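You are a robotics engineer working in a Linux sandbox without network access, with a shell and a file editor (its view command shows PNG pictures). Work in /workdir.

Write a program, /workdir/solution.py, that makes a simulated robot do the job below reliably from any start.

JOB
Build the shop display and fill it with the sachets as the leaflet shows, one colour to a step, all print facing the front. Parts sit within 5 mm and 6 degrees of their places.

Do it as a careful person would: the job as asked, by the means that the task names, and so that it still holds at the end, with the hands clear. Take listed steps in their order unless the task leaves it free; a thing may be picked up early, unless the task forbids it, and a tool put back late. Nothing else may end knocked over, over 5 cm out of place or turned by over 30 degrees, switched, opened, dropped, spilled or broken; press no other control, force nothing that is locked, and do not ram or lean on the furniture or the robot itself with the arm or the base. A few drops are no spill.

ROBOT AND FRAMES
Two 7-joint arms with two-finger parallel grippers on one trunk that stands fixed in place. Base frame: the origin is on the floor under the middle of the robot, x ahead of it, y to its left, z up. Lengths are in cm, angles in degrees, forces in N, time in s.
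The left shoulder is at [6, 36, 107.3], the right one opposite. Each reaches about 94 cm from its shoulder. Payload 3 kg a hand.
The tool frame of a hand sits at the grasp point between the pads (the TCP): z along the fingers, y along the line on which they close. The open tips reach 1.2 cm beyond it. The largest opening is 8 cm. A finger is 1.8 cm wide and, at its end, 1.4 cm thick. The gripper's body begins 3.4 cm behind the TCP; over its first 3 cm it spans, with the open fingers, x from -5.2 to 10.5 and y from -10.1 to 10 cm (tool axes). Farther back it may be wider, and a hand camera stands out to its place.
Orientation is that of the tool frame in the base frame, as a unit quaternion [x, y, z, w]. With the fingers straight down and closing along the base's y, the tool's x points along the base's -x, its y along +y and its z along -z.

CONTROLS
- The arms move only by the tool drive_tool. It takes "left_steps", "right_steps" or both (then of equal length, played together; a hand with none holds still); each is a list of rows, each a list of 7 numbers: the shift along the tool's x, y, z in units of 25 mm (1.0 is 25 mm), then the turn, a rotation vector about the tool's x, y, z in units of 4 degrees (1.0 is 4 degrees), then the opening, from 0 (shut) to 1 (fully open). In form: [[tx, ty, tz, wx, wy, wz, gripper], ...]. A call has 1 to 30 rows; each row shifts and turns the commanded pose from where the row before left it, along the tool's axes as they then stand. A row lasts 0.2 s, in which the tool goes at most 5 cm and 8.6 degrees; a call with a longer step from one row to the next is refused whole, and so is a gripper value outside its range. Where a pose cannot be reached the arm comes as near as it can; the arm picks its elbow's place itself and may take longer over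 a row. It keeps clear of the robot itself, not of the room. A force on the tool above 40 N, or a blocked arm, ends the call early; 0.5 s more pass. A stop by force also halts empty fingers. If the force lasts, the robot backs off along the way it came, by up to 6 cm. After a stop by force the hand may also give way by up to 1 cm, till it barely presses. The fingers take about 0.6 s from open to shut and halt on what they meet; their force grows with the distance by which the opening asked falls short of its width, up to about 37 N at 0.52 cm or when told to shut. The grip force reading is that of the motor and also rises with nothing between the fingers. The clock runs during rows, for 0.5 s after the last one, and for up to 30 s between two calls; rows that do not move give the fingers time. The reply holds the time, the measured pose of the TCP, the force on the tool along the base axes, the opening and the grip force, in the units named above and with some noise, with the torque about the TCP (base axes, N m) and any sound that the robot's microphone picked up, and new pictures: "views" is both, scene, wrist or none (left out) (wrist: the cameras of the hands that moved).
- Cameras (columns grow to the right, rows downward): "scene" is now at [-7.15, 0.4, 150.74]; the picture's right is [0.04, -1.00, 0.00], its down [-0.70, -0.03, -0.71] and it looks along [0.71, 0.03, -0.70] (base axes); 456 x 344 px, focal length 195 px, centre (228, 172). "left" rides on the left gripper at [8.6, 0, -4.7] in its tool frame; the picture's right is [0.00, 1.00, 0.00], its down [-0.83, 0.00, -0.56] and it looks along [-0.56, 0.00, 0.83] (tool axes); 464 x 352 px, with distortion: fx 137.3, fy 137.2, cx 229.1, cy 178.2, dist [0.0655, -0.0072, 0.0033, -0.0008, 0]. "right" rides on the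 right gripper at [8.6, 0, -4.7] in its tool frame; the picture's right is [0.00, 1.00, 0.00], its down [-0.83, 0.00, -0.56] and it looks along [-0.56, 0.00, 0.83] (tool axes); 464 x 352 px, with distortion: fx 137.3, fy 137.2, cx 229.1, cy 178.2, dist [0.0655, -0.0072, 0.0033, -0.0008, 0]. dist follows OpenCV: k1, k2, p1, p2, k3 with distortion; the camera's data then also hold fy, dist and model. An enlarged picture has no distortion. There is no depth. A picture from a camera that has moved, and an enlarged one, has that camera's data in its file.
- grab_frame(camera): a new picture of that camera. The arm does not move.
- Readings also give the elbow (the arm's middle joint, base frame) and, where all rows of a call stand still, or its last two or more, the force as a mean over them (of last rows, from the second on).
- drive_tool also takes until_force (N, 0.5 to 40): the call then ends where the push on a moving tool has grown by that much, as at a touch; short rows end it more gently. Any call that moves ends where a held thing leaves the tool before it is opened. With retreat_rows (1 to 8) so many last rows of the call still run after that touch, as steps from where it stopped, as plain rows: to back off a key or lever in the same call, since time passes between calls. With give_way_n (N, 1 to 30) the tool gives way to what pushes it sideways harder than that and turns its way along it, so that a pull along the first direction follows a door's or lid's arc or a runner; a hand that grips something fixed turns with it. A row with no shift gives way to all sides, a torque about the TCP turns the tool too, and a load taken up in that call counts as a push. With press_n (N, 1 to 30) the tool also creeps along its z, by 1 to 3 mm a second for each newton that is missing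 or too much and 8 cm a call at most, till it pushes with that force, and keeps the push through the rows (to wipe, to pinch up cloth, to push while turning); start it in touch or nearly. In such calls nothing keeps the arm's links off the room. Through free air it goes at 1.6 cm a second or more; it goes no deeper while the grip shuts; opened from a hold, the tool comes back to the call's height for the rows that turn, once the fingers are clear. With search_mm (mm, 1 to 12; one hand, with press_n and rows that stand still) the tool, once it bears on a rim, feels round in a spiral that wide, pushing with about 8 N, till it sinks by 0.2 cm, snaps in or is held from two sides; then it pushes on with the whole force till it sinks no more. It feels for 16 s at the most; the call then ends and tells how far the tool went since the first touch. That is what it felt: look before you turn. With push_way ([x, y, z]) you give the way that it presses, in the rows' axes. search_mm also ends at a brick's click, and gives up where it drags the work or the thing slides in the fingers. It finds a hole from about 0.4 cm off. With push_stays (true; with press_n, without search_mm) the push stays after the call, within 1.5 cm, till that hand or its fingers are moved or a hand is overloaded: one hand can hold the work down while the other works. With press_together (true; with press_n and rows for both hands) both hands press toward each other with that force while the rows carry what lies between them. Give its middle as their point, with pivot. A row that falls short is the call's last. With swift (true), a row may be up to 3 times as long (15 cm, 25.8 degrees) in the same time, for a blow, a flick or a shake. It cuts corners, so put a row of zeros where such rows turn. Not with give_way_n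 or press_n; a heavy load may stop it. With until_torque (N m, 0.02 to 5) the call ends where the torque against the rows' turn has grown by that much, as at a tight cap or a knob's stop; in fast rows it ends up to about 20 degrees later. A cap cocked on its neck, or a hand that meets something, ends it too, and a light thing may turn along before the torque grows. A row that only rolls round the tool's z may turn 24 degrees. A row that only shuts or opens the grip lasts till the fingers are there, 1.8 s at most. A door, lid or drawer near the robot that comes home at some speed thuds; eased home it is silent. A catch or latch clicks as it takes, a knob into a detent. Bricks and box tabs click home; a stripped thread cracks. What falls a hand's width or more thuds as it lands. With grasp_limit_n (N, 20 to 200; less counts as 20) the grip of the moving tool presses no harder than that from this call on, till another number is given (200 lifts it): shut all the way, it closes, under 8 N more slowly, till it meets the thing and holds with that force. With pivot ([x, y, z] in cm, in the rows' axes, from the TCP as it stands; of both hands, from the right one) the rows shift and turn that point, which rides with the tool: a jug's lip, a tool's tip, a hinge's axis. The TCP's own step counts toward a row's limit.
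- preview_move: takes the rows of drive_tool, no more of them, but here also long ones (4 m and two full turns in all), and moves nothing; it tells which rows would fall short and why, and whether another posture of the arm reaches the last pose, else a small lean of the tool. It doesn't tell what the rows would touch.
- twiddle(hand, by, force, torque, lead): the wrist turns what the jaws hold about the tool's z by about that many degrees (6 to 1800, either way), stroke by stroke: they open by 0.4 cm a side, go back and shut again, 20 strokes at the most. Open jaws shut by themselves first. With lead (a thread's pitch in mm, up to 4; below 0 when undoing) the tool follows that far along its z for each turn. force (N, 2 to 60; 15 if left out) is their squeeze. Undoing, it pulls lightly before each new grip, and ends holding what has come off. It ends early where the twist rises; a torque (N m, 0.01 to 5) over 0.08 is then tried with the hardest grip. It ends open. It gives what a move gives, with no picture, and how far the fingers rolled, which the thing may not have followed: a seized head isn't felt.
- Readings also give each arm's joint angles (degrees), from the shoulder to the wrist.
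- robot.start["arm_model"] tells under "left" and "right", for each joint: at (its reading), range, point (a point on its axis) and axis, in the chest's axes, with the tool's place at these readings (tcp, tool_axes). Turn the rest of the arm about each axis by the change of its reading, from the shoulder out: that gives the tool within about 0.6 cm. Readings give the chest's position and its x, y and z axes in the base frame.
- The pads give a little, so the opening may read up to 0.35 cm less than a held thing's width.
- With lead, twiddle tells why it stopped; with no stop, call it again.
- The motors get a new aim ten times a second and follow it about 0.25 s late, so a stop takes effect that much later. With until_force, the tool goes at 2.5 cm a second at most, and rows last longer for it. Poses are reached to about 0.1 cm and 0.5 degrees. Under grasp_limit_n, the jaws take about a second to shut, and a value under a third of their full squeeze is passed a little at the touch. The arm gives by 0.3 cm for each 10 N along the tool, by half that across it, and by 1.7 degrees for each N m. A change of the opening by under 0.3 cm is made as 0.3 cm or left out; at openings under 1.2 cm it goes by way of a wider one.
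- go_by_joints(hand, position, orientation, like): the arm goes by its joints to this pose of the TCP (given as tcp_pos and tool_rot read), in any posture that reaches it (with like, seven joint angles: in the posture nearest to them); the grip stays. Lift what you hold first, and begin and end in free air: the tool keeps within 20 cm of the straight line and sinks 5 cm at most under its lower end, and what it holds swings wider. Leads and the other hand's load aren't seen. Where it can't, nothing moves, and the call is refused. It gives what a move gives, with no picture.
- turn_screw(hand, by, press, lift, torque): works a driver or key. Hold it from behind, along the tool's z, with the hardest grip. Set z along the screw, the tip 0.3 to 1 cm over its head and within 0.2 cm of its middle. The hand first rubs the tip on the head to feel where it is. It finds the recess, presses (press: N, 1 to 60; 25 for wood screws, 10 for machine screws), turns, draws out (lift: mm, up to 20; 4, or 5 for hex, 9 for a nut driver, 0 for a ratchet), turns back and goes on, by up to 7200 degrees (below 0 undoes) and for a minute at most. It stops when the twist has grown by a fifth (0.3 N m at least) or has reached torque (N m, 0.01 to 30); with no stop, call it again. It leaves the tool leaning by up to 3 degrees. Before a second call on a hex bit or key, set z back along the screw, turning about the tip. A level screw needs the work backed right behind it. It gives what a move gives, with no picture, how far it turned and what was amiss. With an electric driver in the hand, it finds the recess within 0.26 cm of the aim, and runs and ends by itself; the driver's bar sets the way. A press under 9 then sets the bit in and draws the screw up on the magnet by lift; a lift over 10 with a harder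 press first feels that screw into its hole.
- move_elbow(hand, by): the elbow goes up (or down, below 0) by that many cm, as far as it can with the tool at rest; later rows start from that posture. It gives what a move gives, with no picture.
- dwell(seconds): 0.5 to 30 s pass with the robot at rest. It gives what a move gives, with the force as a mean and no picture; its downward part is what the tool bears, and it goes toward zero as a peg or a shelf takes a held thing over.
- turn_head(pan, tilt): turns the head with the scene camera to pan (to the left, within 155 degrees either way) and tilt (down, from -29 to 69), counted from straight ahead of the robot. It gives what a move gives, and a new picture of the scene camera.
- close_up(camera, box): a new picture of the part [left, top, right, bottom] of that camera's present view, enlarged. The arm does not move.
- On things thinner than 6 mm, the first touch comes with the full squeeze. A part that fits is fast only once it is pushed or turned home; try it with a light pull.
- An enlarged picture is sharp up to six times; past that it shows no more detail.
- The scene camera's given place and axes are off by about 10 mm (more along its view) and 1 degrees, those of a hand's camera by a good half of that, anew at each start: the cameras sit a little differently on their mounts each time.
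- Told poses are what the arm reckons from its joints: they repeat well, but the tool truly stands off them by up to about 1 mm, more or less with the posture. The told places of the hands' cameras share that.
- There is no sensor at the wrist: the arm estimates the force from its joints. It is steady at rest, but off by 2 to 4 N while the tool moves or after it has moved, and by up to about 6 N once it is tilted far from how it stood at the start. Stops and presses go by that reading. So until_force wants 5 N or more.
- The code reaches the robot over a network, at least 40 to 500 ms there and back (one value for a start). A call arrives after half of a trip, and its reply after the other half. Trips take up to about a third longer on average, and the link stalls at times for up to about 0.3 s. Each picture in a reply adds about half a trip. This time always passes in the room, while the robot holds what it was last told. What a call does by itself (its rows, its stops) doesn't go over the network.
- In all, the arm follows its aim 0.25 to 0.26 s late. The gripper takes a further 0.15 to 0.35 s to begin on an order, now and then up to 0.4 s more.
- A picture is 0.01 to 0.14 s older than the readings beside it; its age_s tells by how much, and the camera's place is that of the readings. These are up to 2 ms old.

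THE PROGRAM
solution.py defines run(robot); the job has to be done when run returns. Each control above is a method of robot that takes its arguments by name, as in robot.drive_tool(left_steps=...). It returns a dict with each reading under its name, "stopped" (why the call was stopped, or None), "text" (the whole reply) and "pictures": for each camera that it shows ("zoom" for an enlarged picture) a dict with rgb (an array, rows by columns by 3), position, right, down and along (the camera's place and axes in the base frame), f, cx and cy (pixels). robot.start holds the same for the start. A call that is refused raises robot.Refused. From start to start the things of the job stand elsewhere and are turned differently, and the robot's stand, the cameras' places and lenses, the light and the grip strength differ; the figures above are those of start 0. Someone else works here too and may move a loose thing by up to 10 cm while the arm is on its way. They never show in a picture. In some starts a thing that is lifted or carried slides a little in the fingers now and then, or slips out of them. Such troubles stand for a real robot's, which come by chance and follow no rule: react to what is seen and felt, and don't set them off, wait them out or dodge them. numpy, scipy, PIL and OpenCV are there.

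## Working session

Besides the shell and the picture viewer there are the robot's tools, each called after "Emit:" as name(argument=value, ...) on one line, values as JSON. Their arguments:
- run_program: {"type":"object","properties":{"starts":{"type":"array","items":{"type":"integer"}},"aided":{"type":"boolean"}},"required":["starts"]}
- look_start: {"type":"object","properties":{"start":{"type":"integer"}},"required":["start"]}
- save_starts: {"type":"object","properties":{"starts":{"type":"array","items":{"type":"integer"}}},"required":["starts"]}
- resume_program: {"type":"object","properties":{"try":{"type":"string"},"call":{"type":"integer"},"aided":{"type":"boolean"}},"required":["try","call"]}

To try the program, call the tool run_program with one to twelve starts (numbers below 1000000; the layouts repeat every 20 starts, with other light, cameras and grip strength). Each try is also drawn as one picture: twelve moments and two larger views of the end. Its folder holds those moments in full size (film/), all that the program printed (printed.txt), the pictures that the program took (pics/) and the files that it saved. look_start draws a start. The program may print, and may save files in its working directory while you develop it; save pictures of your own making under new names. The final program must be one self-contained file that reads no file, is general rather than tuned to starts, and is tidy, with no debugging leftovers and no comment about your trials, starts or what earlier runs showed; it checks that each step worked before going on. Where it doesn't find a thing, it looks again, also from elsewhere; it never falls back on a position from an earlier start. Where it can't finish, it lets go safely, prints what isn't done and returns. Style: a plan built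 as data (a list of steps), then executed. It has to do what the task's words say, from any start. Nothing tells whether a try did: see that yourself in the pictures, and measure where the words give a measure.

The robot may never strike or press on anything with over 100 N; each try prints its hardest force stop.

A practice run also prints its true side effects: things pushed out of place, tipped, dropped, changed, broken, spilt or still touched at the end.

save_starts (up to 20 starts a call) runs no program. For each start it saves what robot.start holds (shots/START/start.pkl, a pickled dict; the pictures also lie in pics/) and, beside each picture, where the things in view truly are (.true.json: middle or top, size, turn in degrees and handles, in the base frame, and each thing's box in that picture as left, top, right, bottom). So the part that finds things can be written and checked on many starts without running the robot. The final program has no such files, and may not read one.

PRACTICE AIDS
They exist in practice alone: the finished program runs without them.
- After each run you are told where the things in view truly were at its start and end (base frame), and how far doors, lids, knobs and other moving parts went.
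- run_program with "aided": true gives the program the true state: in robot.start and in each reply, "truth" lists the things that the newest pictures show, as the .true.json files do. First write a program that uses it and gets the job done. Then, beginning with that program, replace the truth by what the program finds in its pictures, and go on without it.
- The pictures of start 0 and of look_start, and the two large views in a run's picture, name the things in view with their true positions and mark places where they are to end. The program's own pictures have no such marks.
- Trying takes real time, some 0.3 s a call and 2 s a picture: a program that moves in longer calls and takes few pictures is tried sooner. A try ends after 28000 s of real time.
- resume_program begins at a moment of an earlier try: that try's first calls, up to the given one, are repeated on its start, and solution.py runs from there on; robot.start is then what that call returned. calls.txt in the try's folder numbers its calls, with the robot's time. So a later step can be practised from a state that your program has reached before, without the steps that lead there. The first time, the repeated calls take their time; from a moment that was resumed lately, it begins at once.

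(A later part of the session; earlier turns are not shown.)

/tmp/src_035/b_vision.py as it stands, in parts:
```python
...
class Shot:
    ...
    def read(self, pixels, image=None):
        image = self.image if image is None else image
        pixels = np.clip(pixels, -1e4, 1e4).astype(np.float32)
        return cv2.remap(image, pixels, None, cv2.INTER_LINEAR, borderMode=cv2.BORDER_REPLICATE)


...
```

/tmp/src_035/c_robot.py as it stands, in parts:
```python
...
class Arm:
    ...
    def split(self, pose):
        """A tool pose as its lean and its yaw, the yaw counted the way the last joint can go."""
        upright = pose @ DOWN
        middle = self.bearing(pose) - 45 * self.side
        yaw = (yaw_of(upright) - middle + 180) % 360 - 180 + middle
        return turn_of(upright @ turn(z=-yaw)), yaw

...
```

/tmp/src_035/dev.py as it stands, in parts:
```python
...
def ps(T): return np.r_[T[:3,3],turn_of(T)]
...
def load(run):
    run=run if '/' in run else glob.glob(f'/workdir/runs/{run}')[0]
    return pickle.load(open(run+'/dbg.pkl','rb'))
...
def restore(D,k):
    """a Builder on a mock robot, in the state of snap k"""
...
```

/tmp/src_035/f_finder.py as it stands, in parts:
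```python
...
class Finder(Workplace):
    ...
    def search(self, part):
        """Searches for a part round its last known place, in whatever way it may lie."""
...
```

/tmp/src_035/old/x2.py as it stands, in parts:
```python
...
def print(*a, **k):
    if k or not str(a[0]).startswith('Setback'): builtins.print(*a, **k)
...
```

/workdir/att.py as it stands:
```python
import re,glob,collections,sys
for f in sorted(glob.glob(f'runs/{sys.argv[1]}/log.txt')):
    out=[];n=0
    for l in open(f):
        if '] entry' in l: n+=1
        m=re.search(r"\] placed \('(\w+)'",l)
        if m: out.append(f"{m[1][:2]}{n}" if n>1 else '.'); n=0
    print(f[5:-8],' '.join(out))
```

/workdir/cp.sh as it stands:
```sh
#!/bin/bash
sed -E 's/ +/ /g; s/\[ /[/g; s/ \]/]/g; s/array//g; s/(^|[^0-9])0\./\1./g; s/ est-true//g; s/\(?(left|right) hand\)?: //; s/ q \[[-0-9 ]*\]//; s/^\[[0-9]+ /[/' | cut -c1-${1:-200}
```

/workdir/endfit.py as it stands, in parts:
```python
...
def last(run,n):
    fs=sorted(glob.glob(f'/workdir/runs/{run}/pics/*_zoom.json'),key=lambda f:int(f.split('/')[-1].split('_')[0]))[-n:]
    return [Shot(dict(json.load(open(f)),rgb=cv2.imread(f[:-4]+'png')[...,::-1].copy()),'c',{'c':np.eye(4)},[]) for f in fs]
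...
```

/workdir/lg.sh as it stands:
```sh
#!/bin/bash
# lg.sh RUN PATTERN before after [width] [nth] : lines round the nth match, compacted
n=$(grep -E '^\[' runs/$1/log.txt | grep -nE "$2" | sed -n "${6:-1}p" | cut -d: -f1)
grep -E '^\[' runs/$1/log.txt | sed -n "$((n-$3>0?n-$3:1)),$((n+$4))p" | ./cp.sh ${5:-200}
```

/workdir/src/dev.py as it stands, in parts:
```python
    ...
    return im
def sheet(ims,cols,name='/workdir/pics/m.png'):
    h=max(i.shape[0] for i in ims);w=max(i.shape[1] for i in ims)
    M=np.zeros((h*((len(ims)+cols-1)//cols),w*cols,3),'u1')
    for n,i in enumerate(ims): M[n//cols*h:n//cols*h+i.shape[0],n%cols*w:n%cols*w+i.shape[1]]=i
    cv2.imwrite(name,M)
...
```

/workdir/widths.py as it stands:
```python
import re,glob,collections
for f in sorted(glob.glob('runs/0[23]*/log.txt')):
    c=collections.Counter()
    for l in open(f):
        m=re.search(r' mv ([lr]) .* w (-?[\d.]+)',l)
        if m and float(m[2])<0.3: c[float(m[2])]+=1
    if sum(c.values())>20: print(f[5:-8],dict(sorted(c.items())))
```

Emit:
run_program(starts=[301,303,306,309,319], aided=true)

```text
start 301: the program ran to its end; ended at 1399 s after 743 calls; force stops 0; side effects: none; picture: runs/036_start301/film.png
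truly, at the start (base frame, cm): display base middle [70.9, 3.0, 73.0], turned -87.0 degrees; stepped side middle [66.3, -35.3, 79.0], turned -90.0 degrees; stepped side middle [66.3, -39.7, 79.0], turned -90.0 degrees; pocket rail middle [73.7, 41.2, 74.0], turned -2.0 degrees; pocket rail middle [73.5, 36.2, 74.0], turned -2.0 degrees; pocket rail middle [73.3, 31.2, 74.0], turned -2.0 degrees; pocket rail middle [73.2, 26.2, 74.0], turned -2.0 degrees; pocket rail middle [73.0, 21.2, 74.0], turned -2.0 degrees; moringa sachet middle [68.3, -26.4, 77.8], turned -90.0 degrees; moringa sachet middle [61.1, -17.0, 77.8], turned -90.0 degrees; roselle sachet middle [71.9, -26.4, 77.8], turned -90.0 degrees; roselle sachet middle [64.7, -17.0, 77.8], turned -90.0 degrees; lemongrass sachet middle [57.5, -17.0, 77.8], turned -90.0 degrees; lemongrass sachet middle [64.7, -26.4, 77.8], turned -90.0 degrees; blue pea sachet middle [61.1, -26.4, 77.8], turned -90.0 degrees; blue pea sachet middle [71.9, -17.0, 77.8], turned -90.0 degrees
truly, at the end (base frame, cm): display base middle [60.3, 2.5, 73.0], turned -88.0 degrees; stepped side middle [61.4, 12.4, 79.0], turned -88.0 degrees; stepped side middle [62.2, -7.3, 79.0], turned -88.0 degrees; pocket rail middle [66.4, 2.6, 82.4], turned -88.0 degrees; pocket rail middle [63.4, 2.5, 80.8], turned -88.0 degrees; pocket rail middle [60.4, 2.4, 79.2], turned -88.0 degrees; pocket rail middle [57.4, 2.3, 77.6], turned -88.0 degrees; pocket rail middle [54.4, 2.2, 76.0], turned -88.0 degrees; moringa sachet middle [54.8, -2.6, 80.4], turned -88.0 degrees; moringa sachet middle [54.5, 6.8, 80.4], turned -88.0 degrees; roselle sachet middle [57.8, -2.3, 82.0], turned -88.0 degrees; roselle sachet middle [57.5, 6.9, 82.0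], turned -88.0 degrees; lemongrass sachet middle [60.5, 7.3, 83.6], turned -88.0 degrees; lemongrass sachet middle [60.8, -2.1, 83.6], turned -88.0 degrees; blue pea sachet middle [63.8, -2.1, 85.2], turned -88.0 degrees; blue pea sachet middle [63.4, 7.3, 85.2], turned -88.0 degrees
Setback: the rail does not go into its slot.
The parts sit within 3.5 mm and 4.1 degrees of their places.
The display is built and filled.

start 303: the program ran to its end; ended at 1261 s after 726 calls; force stops 0; side effects: none; picture: runs/036_start303/film.png
truly, at the start (base frame, cm): display base middle [72.8, 3.4, 73.0], turned -89.0 degrees; stepped side middle [65.7, -35.1, 79.0], turned -93.0 degrees; stepped side middle [65.5, -39.5, 79.0], turned -93.0 degrees; pocket rail middle [73.3, 41.0, 74.0], turned 0.0 degrees; pocket rail middle [73.3, 36.0, 74.0], turned 0.0 degrees; pocket rail middle [73.3, 31.0, 74.0], turned 0.0 degrees; pocket rail middle [73.3, 26.0, 74.0], turned 0.0 degrees; pocket rail middle [73.3, 21.0, 74.0], turned 0.0 degrees; moringa sachet middle [68.2, -26.3, 77.8], turned -93.0 degrees; moringa sachet middle [61.4, -16.6, 77.8], turned -93.0 degrees; roselle sachet middle [71.8, -26.4, 77.8], turned -93.0 degrees; roselle sachet middle [65.0, -16.7, 77.8], turned -93.0 degrees; lemongrass sachet middle [57.8, -16.4, 77.8], turned -93.0 degrees; lemongrass sachet middle [64.6, -26.1, 77.8], turned -93.0 degrees; blue pea sachet middle [61.0, -26.0, 77.8], turned -93.0 degrees; blue pea sachet middle [72.2, -17.1, 77.8], turned -93.0 degrees
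truly, at the end (base frame, cm): display base middle [60.5, 2.6, 73.0], turned -88.0 degrees; stepped side middle [61.8, 12.5, 79.0], turned -88.0 degrees; stepped side middle [62.4, -7.2, 79.0], turned -89.0 degrees; pocket rail middle [66.8, 2.9, 82.4], turned -88.0 degrees; pocket rail middle [63.8, 2.7, 80.8], turned -88.0 degrees; pocket rail middle [60.7, 2.5, 79.2], turned -88.0 degrees; pocket rail middle [57.7, 2.6, 77.6], turned -88.0 degrees; pocket rail middle [54.7, 2.4, 76.0], turned -88.0 degrees; moringa sachet middle [55.0, -2.3, 80.4], turned -88.0 degrees; moringa sachet middle [54.7, 7.1, 80.4], turned -88.0 degrees; roselle sachet middle [58.1, -2.0, 82.0], turned -88.0 degrees; roselle sachet middle [57.8, 7.4, 82.0], turned -88.0 degrees; lemongrass sachet middle [60.8, 7.2, 83.6], turned -88.0 degrees; lemongrass sachet middle [61.0, -2.1, 83.6], turned -88.0 degrees; blue pea sachet middle [64.1, -1.9, 85.2], turned -88.0 degrees; blue pea sachet middle [63.8, 7.5, 85.2], turned -88.0 degrees
Setback: the rail slipped out of the fingers.
The parts sit within 3.4 mm and 3.0 degrees of their places.
The display is built and filled.

start 306: the program ran to its end; ended at 1364 s after 766 calls; force stops 0; side effects: none; picture: runs/036_start306/film.png
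truly, at the start (base frame, cm): display base middle [75.5, 12.1, 73.0], turned -89.0 degrees; stepped side middle [70.3, -25.3, 79.0], turned -90.0 degrees; stepped side middle [70.3, -29.7, 79.0], turned -90.0 degrees; pocket rail middle [79.5, 51.1, 74.0], turned -7.0 degrees; pocket rail middle [78.8, 46.1, 74.0], turned -7.0 degrees; pocket rail middle [78.2, 41.2, 74.0], turned -7.0 degrees; pocket rail middle [77.6, 36.2, 74.0], turned -7.0 degrees; pocket rail middle [76.9, 31.3, 74.0], turned -7.0 degrees; moringa sachet middle [72.3, -16.4, 77.8], turned -90.0 degrees; moringa sachet middle [65.1, -7.0, 77.8], turned -90.0 degrees; roselle sachet middle [75.9, -16.4, 77.8], turned -90.0 degrees; roselle sachet middle [68.7, -7.0, 77.8], turned -90.0 degrees; lemongrass sachet middle [61.5, -7.0, 77.8], turned -90.0 degrees; lemongrass sachet middle [68.7, -16.4, 77.8], turned -90.0 degrees; blue pea sachet middle [65.1, -16.4, 77.8], turned -90.0 degrees; blue pea sachet middle [75.9, -7.0, 77.8], turned -90.0 degrees
truly, at the end (base frame, cm): display base middle [54.1, 11.4, 73.0], turned -89.0 degrees; stepped side middle [55.5, 21.2, 79.0], turned -89.0 degrees; stepped side middle [55.8, 1.6, 79.0], turned -89.0 degrees; pocket rail middle [60.4, 11.4, 82.4], turned -89.0 degrees; pocket rail middle [57.4, 11.4, 80.8], turned -89.0 degrees; pocket rail middle [54.4, 11.3, 79.2], turned -89.0 degrees; pocket rail middle [51.4, 11.3, 77.6], turned -89.0 degrees; pocket rail middle [48.4, 11.2, 76.0], turned -89.0 degrees; moringa sachet middle [48.6, 6.6, 80.4], turned -89.0 degrees; moringa sachet middle [48.5, 16.0, 80.4], turned -89.0 degrees; roselle sachet middle [51.6, 6.7, 82.0], turned -89.0 degrees; roselle sachet middle [51.5, 16.0, 82.0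], turned -89.0 degrees; lemongrass sachet middle [54.5, 16.1, 83.6], turned -89.0 degrees; lemongrass sachet middle [54.7, 6.5, 83.6], turned -89.0 degrees; blue pea sachet middle [57.6, 6.8, 85.2], turned -89.0 degrees; blue pea sachet middle [57.5, 16.1, 85.2], turned -89.0 degrees
Setback: the rail was not caught by the fingers.
Setback: the left hand finds no way.
The parts sit within 3.6 mm and 3.8 degrees of their places.
The display is built and filled.

start 309: the program ran to its end; ended at 1214 s after 682 calls; force stops 0; side effects: none; picture: runs/036_start309/film.png
truly, at the start (base frame, cm): display base middle [66.3, 3.6, 73.0], turned -87.0 degrees; stepped side middle [61.6, -36.0, 79.0], turned -86.0 degrees; stepped side middle [61.9, -40.4, 79.0], turned -86.0 degrees; pocket rail middle [68.8, 40.2, 74.0], turned 0.0 degrees; pocket rail middle [68.8, 35.2, 74.0], turned 0.0 degrees; pocket rail middle [68.8, 30.2, 74.0], turned 0.0 degrees; pocket rail middle [68.8, 25.2, 74.0], turned 0.0 degrees; pocket rail middle [68.8, 20.2, 74.0], turned 0.0 degrees; moringa sachet middle [63.0, -26.9, 77.8], turned -86.0 degrees; moringa sachet middle [55.2, -18.1, 77.8], turned -86.0 degrees; roselle sachet middle [66.6, -26.7, 77.8], turned -86.0 degrees; roselle sachet middle [58.8, -17.8, 77.8], turned -86.0 degrees; lemongrass sachet middle [51.6, -18.3, 77.8], turned -86.0 degrees; lemongrass sachet middle [59.4, -27.2, 77.8], turned -86.0 degrees; blue pea sachet middle [55.8, -27.5, 77.8], turned -86.0 degrees; blue pea sachet middle [66.0, -17.3, 77.8], turned -86.0 degrees
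truly, at the end (base frame, cm): display base middle [56.9, 3.1, 73.0], turned -87.0 degrees; stepped side middle [57.9, 13.0, 79.0], turned -87.0 degrees; stepped side middle [59.0, -6.6, 79.0], turned -87.0 degrees; pocket rail middle [63.2, 3.4, 82.4], turned -87.0 degrees; pocket rail middle [60.2, 3.3, 80.8], turned -87.0 degrees; pocket rail middle [57.2, 3.0, 79.2], turned -87.0 degrees; pocket rail middle [54.2, 2.9, 77.6], turned -87.0 degrees; pocket rail middle [51.2, 2.7, 76.0], turned -87.0 degrees; moringa sachet middle [51.7, -1.8, 80.4], turned -87.0 degrees; moringa sachet middle [51.1, 7.4, 80.4], turned -87.0 degrees; roselle sachet middle [54.7, -1.8, 82.0], turned -87.0 degrees; roselle sachet middle [54.1, 7.5, 82.0], turned -87.0 degrees; lemongrass sachet middle [57.1, 7.7, 83.6], turned -87.0 degrees; lemongrass sachet middle [57.7, -1.7, 83.6], turned -87.0 degrees; blue pea sachet middle [60.7, -1.3, 85.2], turned -87.0 degrees; blue pea sachet middle [60.1, 8.1, 85.2], turned -87.0 degrees
The parts sit within 3.5 mm and 4.0 degrees of their places.
The display is built and filled.

start 319: the program ran to its end; ended at 1395 s after 806 calls; force stops 0; side effects: none; picture: runs/036_start319/film.png
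truly, at the start (base frame, cm): display base middle [68.1, -1.4, 73.0], turned -86.0 degrees; stepped side middle [60.8, -40.7, 79.0], turned -88.0 degrees; stepped side middle [61.0, -45.1, 79.0], turned -88.0 degrees; pocket rail middle [68.3, 36.0, 74.0], turned 0.0 degrees; pocket rail middle [68.3, 31.0, 74.0], turned 0.0 degrees; pocket rail middle [68.3, 26.0, 74.0], turned 0.0 degrees; pocket rail middle [68.3, 21.0, 74.0], turned 0.0 degrees; pocket rail middle [68.3, 16.0, 74.0], turned 0.0 degrees; moringa sachet middle [62.6, -31.7, 77.8], turned -88.0 degrees; moringa sachet middle [55.1, -22.6, 77.8], turned -88.0 degrees; roselle sachet middle [66.2, -31.6, 77.8], turned -88.0 degrees; roselle sachet middle [58.7, -22.4, 77.8], turned -88.0 degrees; lemongrass sachet middle [51.5, -22.7, 77.8], turned -88.0 degrees; lemongrass sachet middle [59.0, -31.8, 77.8], turned -88.0 degrees; blue pea sachet middle [55.4, -32.0, 77.8], turned -88.0 degrees; blue pea sachet middle [65.9, -22.2, 77.8], turned -88.0 degrees
truly, at the end (base frame, cm): display base middle [56.2, -2.2, 73.0], turned -86.0 degrees; stepped side middle [57.1, 7.8, 79.0], turned -86.0 degrees; stepped side middle [58.3, -12.0, 79.0], turned -86.0 degrees; pocket rail middle [62.3, -1.9, 82.4], turned -86.0 degrees; pocket rail middle [59.3, -2.1, 80.8], turned -86.0 degrees; pocket rail middle [56.3, -2.3, 79.2], turned -87.0 degrees; pocket rail middle [53.3, -2.5, 77.6], turned -87.0 degrees; pocket rail middle [50.3, -2.6, 76.0], turned -86.0 degrees; moringa sachet middle [50.8, -7.1, 80.5], turned -86.0 degrees; moringa sachet middle [50.2, 2.3, 80.4], turned -86.0 degrees; roselle sachet middle [53.8, -7.0, 82.1], turned -87.0 degrees; roselle sachet middle [53.2, 2.4, 82.0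], turned -87.0 degrees; lemongrass sachet middle [56.2, 2.5, 83.6], turned -87.0 degrees; lemongrass sachet middle [56.8, -6.9, 83.7], turned -87.0 degrees; blue pea sachet middle [59.7, -6.6, 85.3], turned -86.0 degrees; blue pea sachet middle [59.2, 2.7, 85.2], turned -86.0 degrees
Setback: the side slipped out of the fingers.
Setback: the rail slipped out of the fingers.
The parts sit within 2.1 mm and 2.5 degrees of their places.
The display is built and filled.
```

```bash
cd /workdir && cp /tmp/solution_035.py solution.py; python3 att.py '036*'; for r in 306 309; do awk '/STEP 6 /,/STEP 7 /' runs/036_start$r/log.txt | grep -v preview | ./cp.sh 190 | head -44; done
```

```text
036_start301 . . . ra8 . . . . . . . . . . . . . . . .
036_start303 . . . . . . . . . . . . . . . . sa2 . . .
036_start306 . . . . . . . . . . . . . . . . . . . .
036_start309 . . . . . . . . . . . . . . . . . . . .
036_start319 . . . . . . . . . sa2 . . . . . . . he3 . .
[c60 s13] STEP 6 draw the base within reach
[c62 s14] mv r [52. -62. 104.] err [-.07 .04 -.02] .3 F [.6 .7 -1.3] w 8.0
[c64 s14] mv l [64.26 11.9 99.22] err [.26 -.04 .08] .5 F [.4 -2.6 -.7] w 8.0
[c65 s14] mv l [64.26 11.9 99.22] err [.01 .08 -.] .3 F [1.3 -1.7 -1.9] w 8.0
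[c66 s14] follow base [1.0] [-.19 -.01 . . . .18] <base [.13 . .] yaw -89.0 tilt 0>
[c68 s15] mv l [64.56 11.89 78.63] err [.04 .16 .02] .4 F [.3 -1.4 1.5] w 8.0
[c69 s15] follow base [.94] [-.1 -.08 . . . -.19] <base [-.05 -. .] yaw -89.0 tilt 0>
[c70 s15] mv l [65.45 11.84 74.73] err [.06 .11 .5] .4 F [-2. .5 -.7] w 8.0 STOP row 14 touch
[c71 s15] mv l [63.86 11.96 75.23] err [.41 -.1 -.04] .6 F [10. -.5 8.5] w 8.0
[c72 s15] mv l [52.06 12. 75.23] err [.35 -.05 -.04] .7 F [8.5 -2.1 11.7] w 8.0
[c73 s15] mv l [43.8 12.04 75.23] err [.3 -.01 -.05] .6 F [9.7 -2.8 9.4] w 8.0
[c74 s15] mv l [43.6 12.03 78.18] err [-.34 .1 -.48] .7 F [1.5 -.5 -2.6] w 8.0
[c75 s15] mv l [43.6 12.03 78.18] err [.01 . .06] .5 F [1.2 -.6 -1.2] w 8.0
[c77 s15] mv l [42.62 12. 99.22] err [-.1 .02 .06] .5 F [1.1 -1.4 -.4] w 8.0
[c78 s15] follow base [1.0] [.1 -.82 . . . -.22] <base [-.11 .8 .] yaw -89.0 tilt 0>
[c78 s16] STEP 7 set in the left side
[c58 s13] STEP 6 draw the base within reach
[c60 s14] mv r [52. -62. 104.] err [.03 . -.02] .1 F [-.6 1.3 .4] w 8.0
[c62 s14] mv l [54.96 2.93 99.24] err [-.04 -.05 -.02] .2 F [.5 -2.8 .2] w 8.0
[c63 s14] follow base [1.0] [-.08 -.02 . . . -.1] <base [.01 .07 .] yaw -87.0 tilt 0>
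[c65 s15] mv l [55.36 3.05 78.63] err [. -.06 .03] .3 F [-.3 -1.3 -.6] w 8.0
[c66 s15] follow base [.98] [-.04 -.04 . . . -.02] <base [-.07 .05 .] yaw -87.0 tilt 0>
[c67 s15] mv l [56.32 3.01 74.73] err [.02 -.1 .51] .3 F [.8 -1.1 1.3] w 8.0 STOP row 14 touch
[c68 s15] mv l [54.69 2.92 75.24] err [.66 .02 -.06] 1.0 F [13.1 -.6 11.4] w 8.0
[c69 s15] mv l [46.45 2.98 75.24] err [.45 .03 -.06] .9 F [9.8 -2.2 8.5] w 8.0
[c70 s15] mv l [46.4 3.01 78.18] err [-.43 -.04 -.39] .8 F [.7 -.7 .3] w 8.0
[c71 s15] mv l [46.4 3.01 78.18] err [.04 .02 .06] .4 F [-.7 -.3 -.2] w 8.0
[c73 s15] mv l [45.42 2.89 99.24] err [-.1 .06 .01] .4 F [-.2 -1.4 -.3] w 8.0
[c74 s15] follow base [1.0] [.12 -.5 . . . -.03] <base [-.13 .5 .] yaw -87.0 tilt 0>
[c74 s16] STEP 7 set in the left side
```

```bash
cd /workdir && awk '/STEP 10 /,/STEP 11 /' runs/036_start301/log.txt | grep -E "entry|seat |inhand|let go|STOP" | ./cp.sh 190; grep -E "calib " runs/036_start301/log.txt | ./cp.sh 250; cat > /tmp/a.py <<'E'
exec(open('/workdir/src/dev.py').read())
D=load('036_start301')
for k,s in enumerate(D['snaps']):
    if s['step'] in (9,10,11) and s['tag']=='display':
        j=restore(D,k)
        print(k,s['step'],s['call'],[ps(inverse(j.base.pose)@j.built['side',q].pose)[[0,1,3]] for q in (1,-1)],[ (t['name'][:7],t['centre']) for t in s['truth'] if 'side' in t['name'] or 'base' in t['name']])
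E
OMP_NUM_THREADS=1 python3 /tmp/a.py
```

```text
[c154 s30] inhand [. -.06 -.02 -.15 -. -.] [45, 41] [.96, .87] <rail [.02 .09 -.03] yaw -87.0 tilt 0> <base [.09 .03 .] yaw -88.0 tilt 0>
[c156 s31] entry rail 0 True 1.18 [-.01 .06 .] [-1.7 1.5 .9]
[c157 s31] mv l [57.6 2.51 78.73] err [-.03 -.2 .97] .1 F [.8 2.3 -1.4] w 2.19 STOP row 6 touch
[c157 s31] seat [-.05 -.13 .77 .05 .08 -.08] [.8 2.3 -1.4]
[c161 s31] inhand [. .15 -.03 4.06 . .] [50, 47] [.9, .93] <rail [.03 .05 -.07] yaw -88.0 tilt 5> <base [.07 -. .] yaw -88.0 tilt 0>
[c163 s32] entry rail .12 True 1.26 [-.03 -.09 .01] [-3. -.4 -1.]
[c164 s32] mv l [57.56 2.41 78.76] err [-.02 .05 .92] .3 F [-.3 -.8 -.5] w 2.19 STOP row 6 touch
[c164 s32] seat [-.05 -.06 .73 -.28 -. .09] [-.3 -.8 -.5]
[c168 s32] inhand [. .22 .06 4.78 -. -.] [51, 48] [.96, .87] <rail [.05 .09 .02] yaw -88.0 tilt 5> <base [.12 .04 .] yaw -88.0 tilt 0>
[c170 s33] entry rail .2 True 1.21 [-.05 -. .05] [-3.9 1.6 1.1]
[c171 s33] mv l [57.58 2.55 78.74] err [-.03 -.06 .91] .3 F [-2.8 .9 .6] w 2.19 STOP row 6 touch
[c171 s33] seat [-.07 -.05 .75 .21 -.17 .04] [-2.8 .9 .6]
[c175 s33] inhand [. .22 .09 4.76 -. .] [45, 40] [.94, .95] <rail [.09 .08 .01] yaw -88.0 tilt 5> <base [.12 .03 .] yaw -88.0 tilt 0>
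[c177 s34] entry rail .3 True 1.22 [.02 -.08 .04] [-4.7 .4 1.6]
[c178 s34] mv l [57.66 2.45 78.64] err [-.1 .06 1.03] .6 F [-2.6 1. .3] w 2.19 STOP row 5 touch
[c178 s34] seat [-.09 -.02 .87 -.16 .23 .49] [-2.6 1. .3]
[c182 s34] inhand [. -.22 . -4.56 -. .] [54, 51] [.93, .94] <rail [.1 .06 -.01] yaw -88.0 tilt 5> <base [.13 .03 .] yaw -88.0 tilt 0>
[c184 s35] entry rail .4 True 1.25 [-.07 .03 .04] [-6.2 .8 1.6]
[c185 s35] mv l [57.59 2.56 78.66] err [-.02 -.22 .99] .3 F [-3.4 .3 -.2] w 2.19 STOP row 6 touch
[c185 s35] seat [-.09 -.18 .83 .16 -.11 -.25] [-3.4 .3 -.2]
[c210 s38] inhand [-. .2 -.03 .37 -. -.] [44, 39] [.9, .94] <rail [.12 .09 .09] yaw -88.0 tilt 0> <base [.13 .03 .] yaw -88.0 tilt 0>
[c212 s39] entry rail 0 True 1.23 [.03 .05 -.04] [-2.3 .7 -.2]
[c213 s39] mv l [57.69 2.58 78.53] err [-.09 -.14 1.12] .2 F [-2.1 1.4 -.2] w 2.19 STOP row 6 touch
[c213 s39] seat [-.06 -.09 .87 -.02 -.02 -.21] [-2.1 1.4 -.2]
[c217 s39] inhand [-. .21 -.01 5.17 . .] [46, 42] [.94, .94] <rail [.05 .08 .07] yaw -88.0 tilt 5> <base [.14 .05 .] yaw -88.0 tilt 0>
[c219 s40] mv l [57.6 2.52 79.93] err [-.01 -.15 .48] 1.2 F [-.2 . -1.3] w 2.19 STOP row 13 touch
[c219 s40] entry rail .12 False 1.62 [-.05 -.04 .05] [-.2 . -1.3]
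[c223 s40] inhand [. .02 .01 -.37 -. .] [45, 41] [.9, .96] <rail [.06 .16 .01] yaw -88.0 tilt 1> <base [.13 .05 .] yaw -88.0 tilt 0>
[c225 s41] entry rail .2 True 1.24 [-. .05 .09] [-4.6 .9 .9]
[c226 s41] seat [-.15 . .04 -.12 .14 .26] [-3.9 1.3 5.5]
[c231 s41] let go [-.02 -.11 . .01 -.21 -.01] [79, 78] [.93, .96] <rail [.03 .05 .] yaw -88.0 tilt 0> <base [.12 .03 .] yaw -88.0 tilt 0>
[c22 s3] calib left [-.53 -.03 .85 -.14 .1 .78] [70.91 3.01 72. . . 2.6] [1.0, 1.0, .99, .94] .8 <base [.01 .01 .] yaw -87.0 tilt 0>
[c49 s9] calib right [.07 .35 -.13 -.14 -.02 -.26] [70.77 3.05 72. . . 2.77] [1.0, .99, .97, .93] .68 <base [-.13 .05 .] yaw -87.0 tilt 0>
26 9 134 [array([ 1.54,  9.82, -0.15]), array([ 1.55, -9.83,  0.13])] [('display', [60.3, 2.5, 73.0]), ('stepped', [61.4, 12.4, 79.0]), ('stepped', [62.2, -7.3, 79.0])]
27 9 142 [array([1.57, 9.82, 0.19]), array([ 1.56, -9.82,  0.91])] [('display', [60.3, 2.5, 73.0]), ('stepped', [61.4, 12.4, 79.0]), ('stepped', [62.2, -7.3, 79.1])]
30 10 154 [array([ 1.6 ,  9.82, -0.26]), array([ 1.57, -9.82,  0.95])] [('display', [60.3, 2.5, 73.0]), ('stepped', [61.4, 12.4, 79.0]), ('stepped', [62.2, -7.3, 79.1])]
31 10 161 [array([ 1.62,  9.82, -0.55]), array([ 1.56, -9.81,  0.45])] [('display', [60.3, 2.5, 73.0]), ('stepped', [61.4, 12.4, 79.0]), ('stepped', [62.2, -7.3, 79.1])]
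32 10 168 [array([ 1.62,  9.82, -0.65]), array([ 1.55, -9.8 ,  0.35])] [('display', [60.3, 2.5, 73.0]), ('stepped', [61.4, 12.5, 79.1]), ('stepped', [62.2, -7.3, 79.0])]
33 10 175 [array([ 1.63,  9.82, -0.15]), array([ 1.55, -9.79,  0.29])] [('display', [60.3, 2.5, 73.0]), ('stepped', [61.4, 12.4, 79.1]), ('stepped', [62.2, -7.2, 79.0])]
34 10 182 [array([ 1.63,  9.82, -0.78]), array([ 1.56, -9.79,  1.24])] [('display', [60.3, 2.5, 73.0]), ('stepped', [61.4, 12.5, 79.1]), ('stepped', [62.2, -7.3, 79.1])]
38 10 210 [array([ 1.64,  9.82, -0.37]), array([ 1.55, -9.78,  0.51])] [('display', [60.3, 2.5, 73.0]), ('stepped', [61.5, 12.4, 79.0]), ('stepped', [62.2, -7.3, 79.0])]
39 10 217 [array([ 1.63,  9.82, -0.2 ]), array([ 1.53, -9.78,  0.67])] [('display', [60.3, 2.5, 73.0]), ('stepped', [61.5, 12.4, 79.0]), ('stepped', [62.2, -7.3, 79.0])]
40 10 223 [array([ 1.64,  9.82, -0.51]), array([ 1.54, -9.77,  2.7 ])] [('display', [60.3, 2.5, 73.0]), ('stepped', [61.5, 12.4, 79.0]), ('stepped', [62.2, -7.5, 79.1])]
41 10 231 [array([ 1.61,  9.82, -0.67]), array([ 1.52, -9.77,  2.34])] [('display', [60.3, 2.5, 73.0]), ('stepped', [61.5, 12.4, 79.0]), ('stepped', [62.2, -7.4, 79.1])]
44 11 244 [array([ 1.64,  9.82, -0.81]), array([ 1.54, -9.76,  2.41])] [('display', [60.3, 2.5, 73.0]), ('stepped', [61.5, 12.4, 79.0]), ('stepped', [62.2, -7.4, 79.1])]
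45 11 252 [array([ 1.61,  9.82, -0.1 ]), array([ 1.53, -9.75,  2.81])] [('display', [60.3, 2.5, 73.0]), ('stepped', [61.5, 12.4, 79.0]), ('stepped', [62.3, -7.5, 79.1])]
```

```bash
cd /workdir && cat > /tmp/b.py <<'E'
import re,glob,numpy as np
np.set_printoptions(precision=2,suppress=True,linewidth=200)
A={}
for f in sorted(glob.glob('runs/03[36]*/log.txt')):
    rows=[];cur=None;n=0
    for l in open(f):
        if '] inhand' in l:
            m=re.findall(r'<(\w+) est-true \[([^\]]*)\]',l)
            if len(m)==2 and n==0: cur=(m[0][0],np.array(m[0][1].split(),float),np.array(m[1][1].split(),float))
        if '] entry' in l: n+=1
        if '] seat [' in l: seat=np.array(re.search(r'seat \[([^\]]*)\]',l)[1].split(),float)
        if '] placed' in l:
            if cur and cur[0]=='rail': rows.append([cur[1][0],cur[2][0],cur[1][1],cur[2][1],seat[0],seat[1],seat[5],n])
            n=0;cur=None
    r=np.array(rows); print(f[9:-8],r.mean(0)); A[f]=r
print(np.vstack(list(A.values())).mean(0))
E
python3 /tmp/b.py
```

```text
start200 [-0.05  0.02  0.    0.03  0.04 -0.05  0.15  1.  ]
start205 [-0.04  0.04 -0.03  0.02  0.01 -0.07  0.03  1.  ]
start206 [ 0.07  0.13 -0.04  0.02 -0.07 -0.03  0.1   3.  ]
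start210 [ 0.01  0.04 -0.01  0.01 -0.04 -0.06 -0.04  1.  ]
start213 [ 0.04  0.01  0.05  0.03  0.01 -0.01  0.2   1.2 ]
start214 [ 0.01  0.    0.08  0.07  0.02 -0.01 -0.03  1.  ]
start217 [-0.02 -0.04 -0.03  0.02  0.03 -0.01  0.04  1.  ]
start218 [-0.03  0.03  0.01 -0.    0.02 -0.04  0.15  1.  ]
start301 [ 0.04  0.1   0.08  0.05 -0.08 -0.06  0.24  2.4 ]
start303 [ 0.04  0.11 -0.06  0.01  0.01 -0.02  0.08  1.  ]
start306 [-0.05  0.09  0.02  0.02  0.   -0.01 -0.01  1.  ]
start309 [-0.04  0.03  0.01  0.08  0.04 -0.07 -0.26  1.  ]
start319 [-0.04  0.07 -0.09  0.01  0.01 -0.05 -0.15  1.  ]
[-0.01  0.05 -0.    0.03 -0.   -0.04  0.04  1.28]
```

```bash
cd /workdir && cat > seq.py <<'E'
"""seq.py RUN : compact call sequence; seq.py RUN a b [stride] : contact sheet of the pictures numbered a..b"""
import sys,glob,cv2,json,numpy as np
r='/workdir/runs/'+sys.argv[1]
fs=sorted(glob.glob(r+'/pics/*_zoom.png'),key=lambda f:int(f.split('/')[-1].split('_')[0]))
num=lambda f:int(f.split('/')[-1].split('_')[0])
if len(sys.argv)==2:
    print(' '.join(f"{num(f)}:{','.join(str(round(v)) for v in json.load(open(f[:-3]+'json'))['position'][:2])}" for f in fs))
else:
    sel=[f for f in fs if any(int(a.split('-')[0])<=num(f)<=int(a.split('-')[-1]) for a in sys.argv[2:])]
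    ims=[]
    for f in sel:
        im=cv2.resize(cv2.imread(f)[::-1,::-1],(440,334),interpolation=cv2.INTER_AREA); cv2.putText(im,str(num(f)),(4,18),0,.6,(0,255,255),2); ims.append(im)
    while len(ims)%4: ims.append(0*ims[0])
    cv2.imwrite('/workdir/pics/m.png',np.vstack([np.hstack(ims[i:i+4]) for i in range(0,len(ims),4)]))
E
python3 seq.py 035_start303; echo; python3 seq.py 035_start319
```

```text
7:-7,0 8:-7,0 9:-7,0 10:-7,0 14:53,-4 17:58,13 21:74,19 24:50,30 25:50,30 29:-7,0 32:50,31 36:56,40 39:56,24 46:52,10 49:59,-7 53:74,-12 56:50,-24 57:50,-24 61:50,-26 64:45,-17 68:48,-33 75:52,3 78:52,3 89:39,3 100:59,-35 108:39,33 109:55,13 118:39,33 119:55,13 125:59,-39 133:40,29 134:55,-7 142:40,29 143:55,-7 150:66,21 158:40,-23 159:54,10 167:40,-23 168:54,10 172:65,26 180:40,-23 181:57,11 189:40,-23 190:57,11 195:65,31 202:40,-23 203:60,11 211:40,-23 212:60,12 217:65,36 224:40,-23 225:63,12 233:40,-23 234:63,12 238:64,41 253:53,28 256:62,23 259:69,32 262:69,42 265:62,51 268:52,46 271:60,37 278:65,41 286:40,-23 287:66,12 294:40,-23 295:66,12 301:61,-25 312:41,-26 316:51,-31 319:58,-21 322:58,-11 325:51,-2 328:41,-7 331:49,-17 335:49,-25 338:45,-30 341:55,-35 344:62,-26 347:62,-16 350:55,-7 353:45,-12 356:53,-21 362:60,-25 369:40,29 370:54,-1 380:40,29 381:54,-1 384:67,-35 391:40,29 392:54,-11 402:40,29 403:54,-10 406:40,29 407:46,3 421:40,29 422:45,3 425:64,-25 432:40,29 433:57,-1 443:40,29 444:57,-1 447:69,-35 454:40,29 455:57,-11 465:40,29 466:57,-10 469:40,29 470:49,2 484:40,29 485:49,3 488:57,-25 495:40,29 496:60,-1 506:40,29 507:60,-1 510:63,-35 517:40,29 518:60,-10 527:40,29 528:60,-10 532:40,29 533:52,3 546:40,29 547:52,3 550:70,-26 558:40,29 559:63,-1 568:40,29 569:63,-1 572:60,-34 575:49,-25 585:40,29 586:63,-10 595:40,29 596:63,-10 599:40,29 600:55,3 614:40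,29 615:54,3 618:67,-25 625:40,29 626:66,-1 635:40,29 636:66,-1 639:56,-34 647:40,29 648:66,-10 657:40,29 658:66,-10 661:40,29 662:57,3 676:40,29 677:57,3 680:80,-32 687:40,29 688:69,-5 696:40,29 697:69,-5 703:48,25 710:40,-23 711:40,7 727:25,41 730:35,36 733:42,45 736:42,55 740:35,64 743:25,59 746:33,50 752:34,49 760:40,-23 761:40,8 768:40,-23 769:40,7 775:48,37 782:40,-31 783:40,-2 790:40,-31 791:40,-2 816:40,29 817:46,3 825:40,29 826:46,3 829:40,29 830:49,3 838:40,29 839:49,3 842:40,29 843:52,3 851:40,29 852:52,3 856:40,29 857:55,3 865:40,29 866:55,3 869:40,29 870:58,3 878:40,29 879:58,3 884:37,-14 887:34,14

7:-7,0 8:-7,0 9:-7,0 10:-7,0 14:47,-7 17:54,8 21:69,14 24:45,25 25:45,25 29:-7,0 32:45,26 36:51,35 39:51,19 46:48,5 49:54,-12 53:69,-17 56:45,-28 57:45,-28 61:44,-32 64:39,-24 68:43,-40 75:47,-3 78:47,-3 90:36,-3 100:54,-41 109:35,27 110:51,7 118:35,27 119:51,7 125:55,-45 133:36,32 134:52,-12 142:36,32 143:52,-12 151:61,16 159:36,-28 160:50,5 168:36,-28 169:50,5 173:60,21 181:36,-28 182:53,6 190:36,-28 191:53,6 196:60,26 203:36,-28 204:56,6 212:36,-28 213:56,6 218:60,31 232:48,22 235:58,17 238:65,26 241:65,36 244:58,45 247:48,40 251:56,31 258:61,23 266:36,-28 267:59,7 274:36,-28 275:59,7 280:60,36 287:36,-28 288:62,7 296:36,-28 297:62,7 302:55,-31 310:36,24 311:51,-6 320:36,24 321:51,-6 332:62,-40 340:36,24 341:51,-16 350:36,24 351:51,-16 355:36,24 356:42,-3 369:36,24 370:42,-3 374:59,-31 381:36,24 382:53,-6 391:36,24 392:53,-6 396:64,-40 403:36,24 404:54,-16 414:36,24 415:54,-15 418:36,24 419:45,-3 432:36,24 433:45,-3 437:51,-31 444:36,24 445:56,-6 454:36,24 455:56,-6 459:59,-40 466:36,24 467:57,-15 476:36,24 477:57,-15 481:36,24 482:48,-3 495:36,24 496:48,-3 499:64,-31 507:36,24 508:59,-6 517:36,24 518:59,-6 521:55,-40 524:44,-32 534:36,24 535:60,-15 544:36,24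 545:60,-15 548:36,24 549:50,-3 563:36,24 564:51,-3 567:62,-31 574:36,24 575:62,-6 585:36,24 586:62,-5 589:51,-41 596:36,24 597:63,-15 606:36,24 607:63,-15 610:36,24 611:54,-2 625:36,24 626:54,-2 629:76,-36 636:36,24 637:65,-10 646:36,24 647:66,-10 652:43,20 666:27,11 670:37,6 673:44,16 676:44,25 679:37,35 682:27,30 685:35,21 689:38,22 699:46,23 700:43,-12 706:61,17 707:41,-11 712:56,26 713:42,-12 723:49,28 724:49,9 746:60,30 747:54,9 767:36,-28 768:36,1 775:36,-28 776:36,1 782:43,32 790:36,-37 791:37,-9 798:36,-37 799:37,-8 804:36,24 805:42,-3 813:36,24 814:42,-3 829:36,24 830:45,-3 838:36,24 839:45,-3 842:36,24 843:48,-3 851:36,24 852:48,-3 856:36,24 857:51,-3 865:36,24 866:51,-3 869:36,24 870:53,-2 878:36,24 879:54,-2 884:34,-20 887:30,8
```

```bash
cd /workdir && python3 seq.py 035_start303 301 331 362 703 710-711 746 752 && sed -n 282,296p runs/035_start303/calls.txt | tr '\n' ';'
```

```text
282 472.7 s drive_tool;283 472.8 s close_up;284 473.0 s preview_move;285 475.0 s drive_tool;286 475.1 s close_up;287 475.3 s preview_move;288 477.3 s drive_tool;289 477.5 s close_up;290 477.6 s preview_move;291 479.9 s drive_tool;292 480.0 s close_up;293 493.3 s preview_move;294 495.4 s drive_tool;295 495.5 s close_up;296 495.9 s preview_move;
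```

View /workdir/pics/m.png

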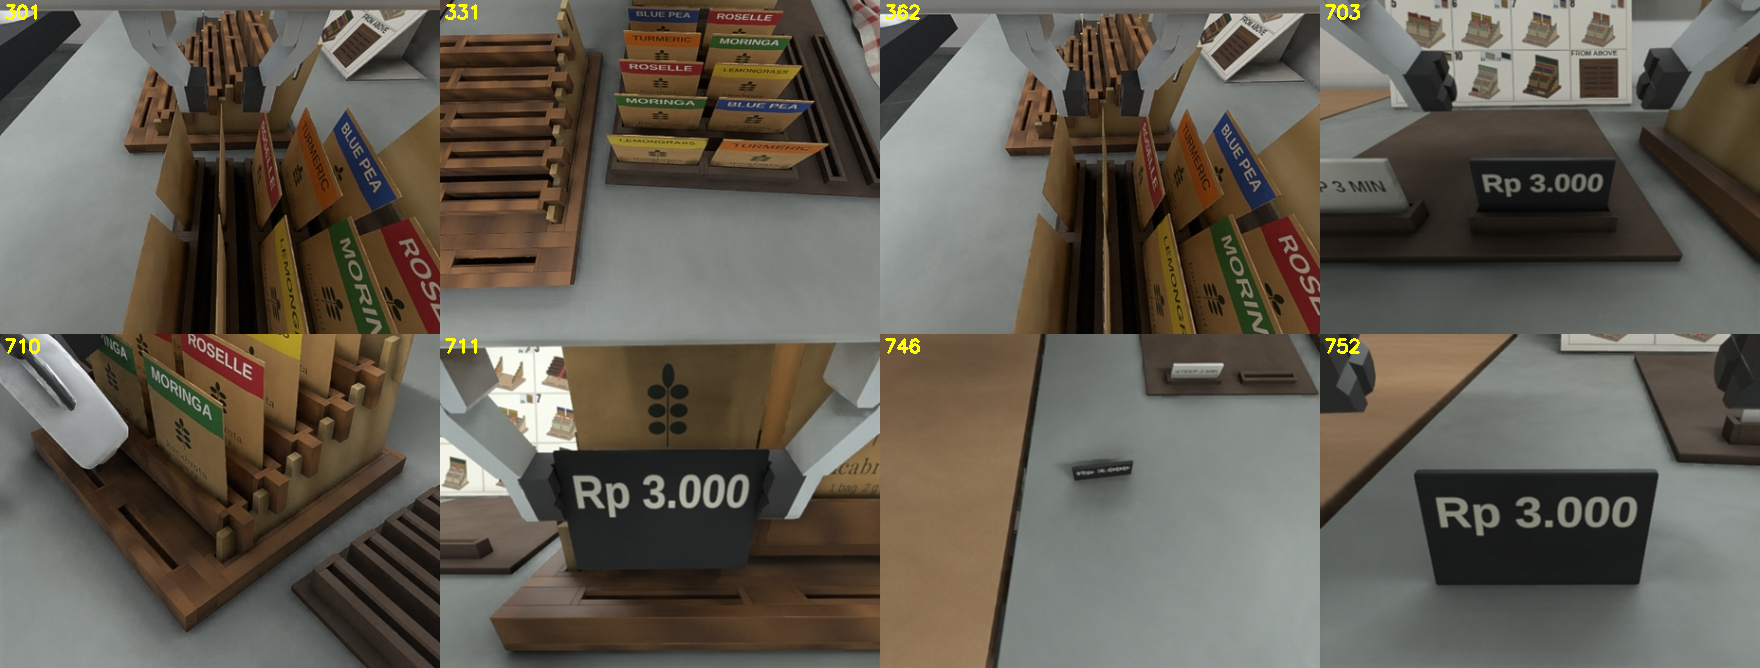

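```bash
cd /workdir && sed -n 258,275p runs/035_start303/calls.txt | tr '\n' ';'; echo; sed -n 316,332p runs/035_start303/calls.txt | tr '\n' ';'; echo; python3 widths.py | tail -5; ./lg.sh 036_start303 TROUBLE 6 0;  ./lg.sh 036_start319 TROUBLE 5 0; ./lg.sh 036_start319 TROUBLE 5 0 200 2;  ./lg.sh 036_start306 TROUBLE 8 0
```

```text
258 432.3 s close_up;259 435.0 s preview_move;260 438.6 s drive_tool;261 438.8 s preview_move;262 442.8 s drive_tool;263 442.9 s close_up;264 444.8 s drive_tool;265 447.6 s drive_tool;266 449.0 s drive_tool;267 450.7 s drive_tool;268 450.9 s preview_move;269 455.1 s drive_tool;270 455.2 s preview_move;271 460.9 s drive_tool;272 461.0 s preview_move;273 465.6 s drive_tool;274 465.8 s close_up;275 465.9 s preview_move;
316 512.6 s close_up;317 514.5 s preview_move;318 518.7 s drive_tool;319 518.8 s preview_move;320 524.2 s drive_tool;321 524.4 s close_up;322 526.4 s drive_tool;323 529.2 s drive_tool;324 530.7 s drive_tool;325 532.5 s drive_tool;326 532.7 s preview_move;327 537.2 s drive_tool;328 537.3 s close_up;329 537.5 s close_up;330 540.4 s drive_tool;331 544.6 s drive_tool;332 546.6 s drive_tool;
036_start301 {0.15: 69, 0.17: 1}
036_start303 {0.0: 2, 0.11: 5, 0.14: 40, 0.15: 30}
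036_start306 {0.0: 1, 0.16: 70}
036_start309 {0.16: 70}
036_start319 {0.0: 4, 0.14: 5, 0.16: 70}
[c167 s34] mv l [73.23 31.01 79.8] err [-.01 .1 -.01] .2 F [1.4 .3 .5] w 3.78
[c168 s34] mv l [73.23 31.01 75.3] err [.01 .08 -.01] .2 F [-1.2 -.7 .4] w 3.78
[c169 s34] mv l [73.23 31.01 75.3] err [. .11 .] .3 F [-1.5 -.3 .9] w 2.18
[c170 s34] mv l [73.23 31.01 77.8] err [-.03 .1 .] .2 F [-1.1 -.4 -2.5] w 2.18
[c171 s34] preview {'every row is in reach': ''}
[c172 s34] mv l [60.77 2.63 83.6] err [8.76 20.07 5.97] 62.4 F [1.4 2. -.2] w .0 STOP row 9 the held thing left the tool EXTRA {'heard': 'thud'}
[c172 s34] TROUBLE the rail slipped out of the fingers
[c86 s18] mv r [63.81 -40.55 81.2] err [.01 -.02 -.04] .1 F [-.4 -.6 1.6] w .57
[c87 s18] mv r [63.81 -40.55 84.4] err [. -.02 -.05] .1 F [.1 .2 -1.6] w .57
[c87 s18] drawn side -1.6 .0
[c88 s18] preview {'every row is in reach': ''}
[c89 s18] mv r [60.21 7.85 83.86] err [.18 -2.83 9.46] .3 F [-.5 . .2] w .0 STOP row 23 the held thing left the tool
[c89 s18] TROUBLE the side slipped out of the fingers
[c278 s47] look rail True 1.0 43.46 <rail [-.02 .02 .] yaw .0 tilt 0>
[c279 s48] mv l [68.28 36.02 79.8] err [.09 .04 .] .4 F [-1.1 1.2 -.9] w 3.8
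[c280 s48] mv l [68.28 36.02 75.3] err [.09 -. -.06] .6 F [-2.8 1.7 .3] w 3.8
[c281 s48] mv l [68.28 36.02 75.3] err [.09 -.01 -.02] .6 F [-2.9 2.1 .4] w 2.19
[c282 s48] mv l [68.28 36.02 77.8] err [.1 .02 -.03] .6 F [-2.3 1.5 .3] w .0 STOP row 5 the held thing left the tool
[c282 s48] TROUBLE the rail slipped out of the fingers
[c209 s41] mv l [79.43 51.12 79.8] err [-.02 .03 -.18] .3 F [. -1.6 -.3] w 3.76
[c210 s41] look rail True 1.0 43.91 <rail [-.09 .08 .] yaw -7.0 tilt 0>
[c211 s42] mv l [79.41 51.18 79.8] err [.01 .06 -.15] .2 F [.8 -2. -.5] w 3.76
[c212 s42] mv l [79.41 51.18 75.3] err [-.01 .08 .01] .2 F [1.5 -.9 -1.3] w 3.76
[c213 s42] mv l [79.41 51.18 75.3] err [. .08 -.04] .2 F [1.1 -1.6 -1.4] w .0
[c214 s42] mv l [79.41 51.18 75.3] err [. .08 -.04] .2 F [1.1 -1.7 -1.4] w 3.8
[c215 s42] mv l [79.41 51.18 79.8] err [. .05 -.08] .3 F [-.1 -.8 -.7] w 3.8
[c216 s42] mv l [79.41 51.18 84.8] err [.03 .09 -.08] .3 F [. .4 -1.4] w 3.8
[c216 s42] TROUBLE the rail was not caught by the fingers
```

```bash
cd /workdir && for d in runs/*; do n=$(wc -l < $d/calls.txt 2>/dev/null); if grep -q "slipped" $d/printed.txt 2>/dev/null && ! grep -q "def drop\|def xdrop\|_drop" $d/solution.py; then echo "${d#runs/} $n: $(grep slipped $d/printed.txt | sed -E 's/Setback: the //; s/ slipped.*//' | tr '\n' ',')"; fi; done; for d in runs/*; do n=$(wc -l < $d/calls.txt 2>/dev/null); [ "${n:-0}" -gt 500 ] && echo -n "${d#runs/} "; done; echo; sed -n 1,60p src/d_grips.py
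```

```text
012_start3 175:     raise Slipped(f"the {self.held},<run_path>.Slipped: the rail,
013_start12 51: eld},<run_path>.Slipped: the side,
013_start14 51: eld},<run_path>.Slipped: the side,
013_start9 113: eld},<run_path>.Slipped: the rail,
014_start9 140: eld},<run_path>.Slipped: the rail,
020_start49 589: rail,
027_start107 742: rail,
027_start108 833: rail,black tag,white tag,
028_start107 1042: side,
028_start108 814: rail,rail,
033_start205 741: rail,
033_start214 640: side,yellow sachet,
035_start303 831: rail,green sachet,black tag,
035_start319 830: black tag,
036_start303 726: rail,
036_start319 806: side,rail,
017_start1 017_start14 017_start4 017_start8 019_start36 020_start37 020_start49 020_start56 021_start42 021_start63 022_start42 022_start61 024_start16 024_start5 024_start6 024_start7 025_start1 025_start16 025_start3 025_start5 026_start1 026_start16 026_start5 027_start102 027_start107 027_start108 027_start111 028_start102 028_start107 028_start108 028_start111 032_start107 033_start200 033_start205 033_start206 033_start210 033_start213 033_start214 033_start217 033_start218 034_start206 035_start301 035_start303 035_start304 035_start306 035_start309 035_start312 035_start314 035_start315 035_start316 035_start319 036_start301 036_start303 036_start306 036_start309 036_start319 


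# ---------------------------------------------------------------------------- grips

THICKNESS = {"side": 0.6, "sachet": 0.3, "header": 0.4, "tag": 0.4}
IN_HAND = np.array([0.25, 0, 0.25, 0, 2.5, 0])  # the play of a part between the pads
SACHET_GRIP = shift(z=10.0) @ turn(z=90) @ DOWN


class Pinch:
    """A way to close the fingers on a part; the frame is in the part's, in the middle of what the pads cover."""

    def __init__(self, frame, depth, width, cost):
        self.frame, self.depth, self.width, self.cost = frame, depth, width, cost
        self.tool, self.shallow = self.skewed(0), depth < 0.8

    def skewed(self, skew):
        """The tool's pose where the fingers meet a plate askew, to square it as they shut."""
        return self.frame @ turn(x=skew) @ shift(z=self.depth / 2 * np.cos(np.radians(skew)) - TIP)

    def span(self, skew):
        return self.depth * abs(np.sin(np.radians(skew))) + self.width / np.cos(np.radians(skew))


class Grip:
    """A planned grip: the tool's poses on the way in, and the part's pose in the hand afterward."""

    def __init__(self, arm, way_in, opening, widths, in_hand, way_out=None, ready=True, free=np.inf):
        self.arm, self.way_in, self.opening = arm, way_in, opening
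        self.widths, self.in_hand, self.way_out = widths, in_hand, way_out
        self.ready = ready  # whether the part can go straight to its place in this grip
        self.free = free  # the fingers' clearance on their way in


def rim_of(part):
    """Where fingers may reach round a part: a point, the way in, the closing axis and the width there."""
    x, y, z = np.eye(3)
    both = (1, -1)
    if part.kind == "rail":
        places = list(itertools.product(np.arange(-7.5, 7.6, 1.5), both))
        return ([((0, along, 1.4 + 1.4 * s), -s * z, x, 2.2) for along, s in places]
                + [((1.1 * s, along, 1.4), -s * x, z, 2.8) for along, s in places]
                + [((0, 9.4 * s, 1.4), -s * y, axis, width) for s in both for axis, width in ((x, 2.2), (z, 2.8))])
    if part.kind == "side":
        teeth = [(notch - SIDE_X - 1.0, floor + 1.8) for notch, floor in STEPS]
        return ([((along, 0, 0), z, y, 0.6) for along in range(-8, 9, 2)]
                + [((9, 0, up), -x, y, 0.6) for up in range(1, 12, 2)]
                + [((-9, 0, 1.2), x, y, 0.6), ((7.5, 0, 12.8), -z, y, 0.6)]
                + [((along - 0.5, 0, top - 0.9), -z, y, 0.6) for along, top in teeth[1:]]
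                + [((along, 0.3 * s, top / 2), -s * y, z, top) for along, top in teeth[:3] for s in both])
    (_, half, height), width = part.high, THICKNESS[part.kind]
    across = np.linspace(1 - half, half - 1, 2 * int(half / 2) + 1)
    ups = np.linspace(1, height - 1, int(height / 2) + 1)
    rim = ([((0, along, height * (1 + s) / 2), -s * z, x, width) for along in across for s in both]
           + [((0, half * s, up), -s * y, x, width) for up in ups for s in both])
    if part.kind == "tag":
        rim += [((0.2 * s, along, 2.1), -s * x, z, 4.2) for along in (-2, 0, 2) for s in both]
        rim += [((0.2 * s, 0, up), -s * x, y, 7.0) for up in (0.8, 2.1, 3.4) for s in both]
        rim += [((0, 0, 2.1 + 2.1 * s), -s * z, y, 7.0) for s in both]
    return rimbash: runs/002_start1/calls.txt: No such file or directory
bash: runs/002_start1/calls.txt: No such file or directory
```

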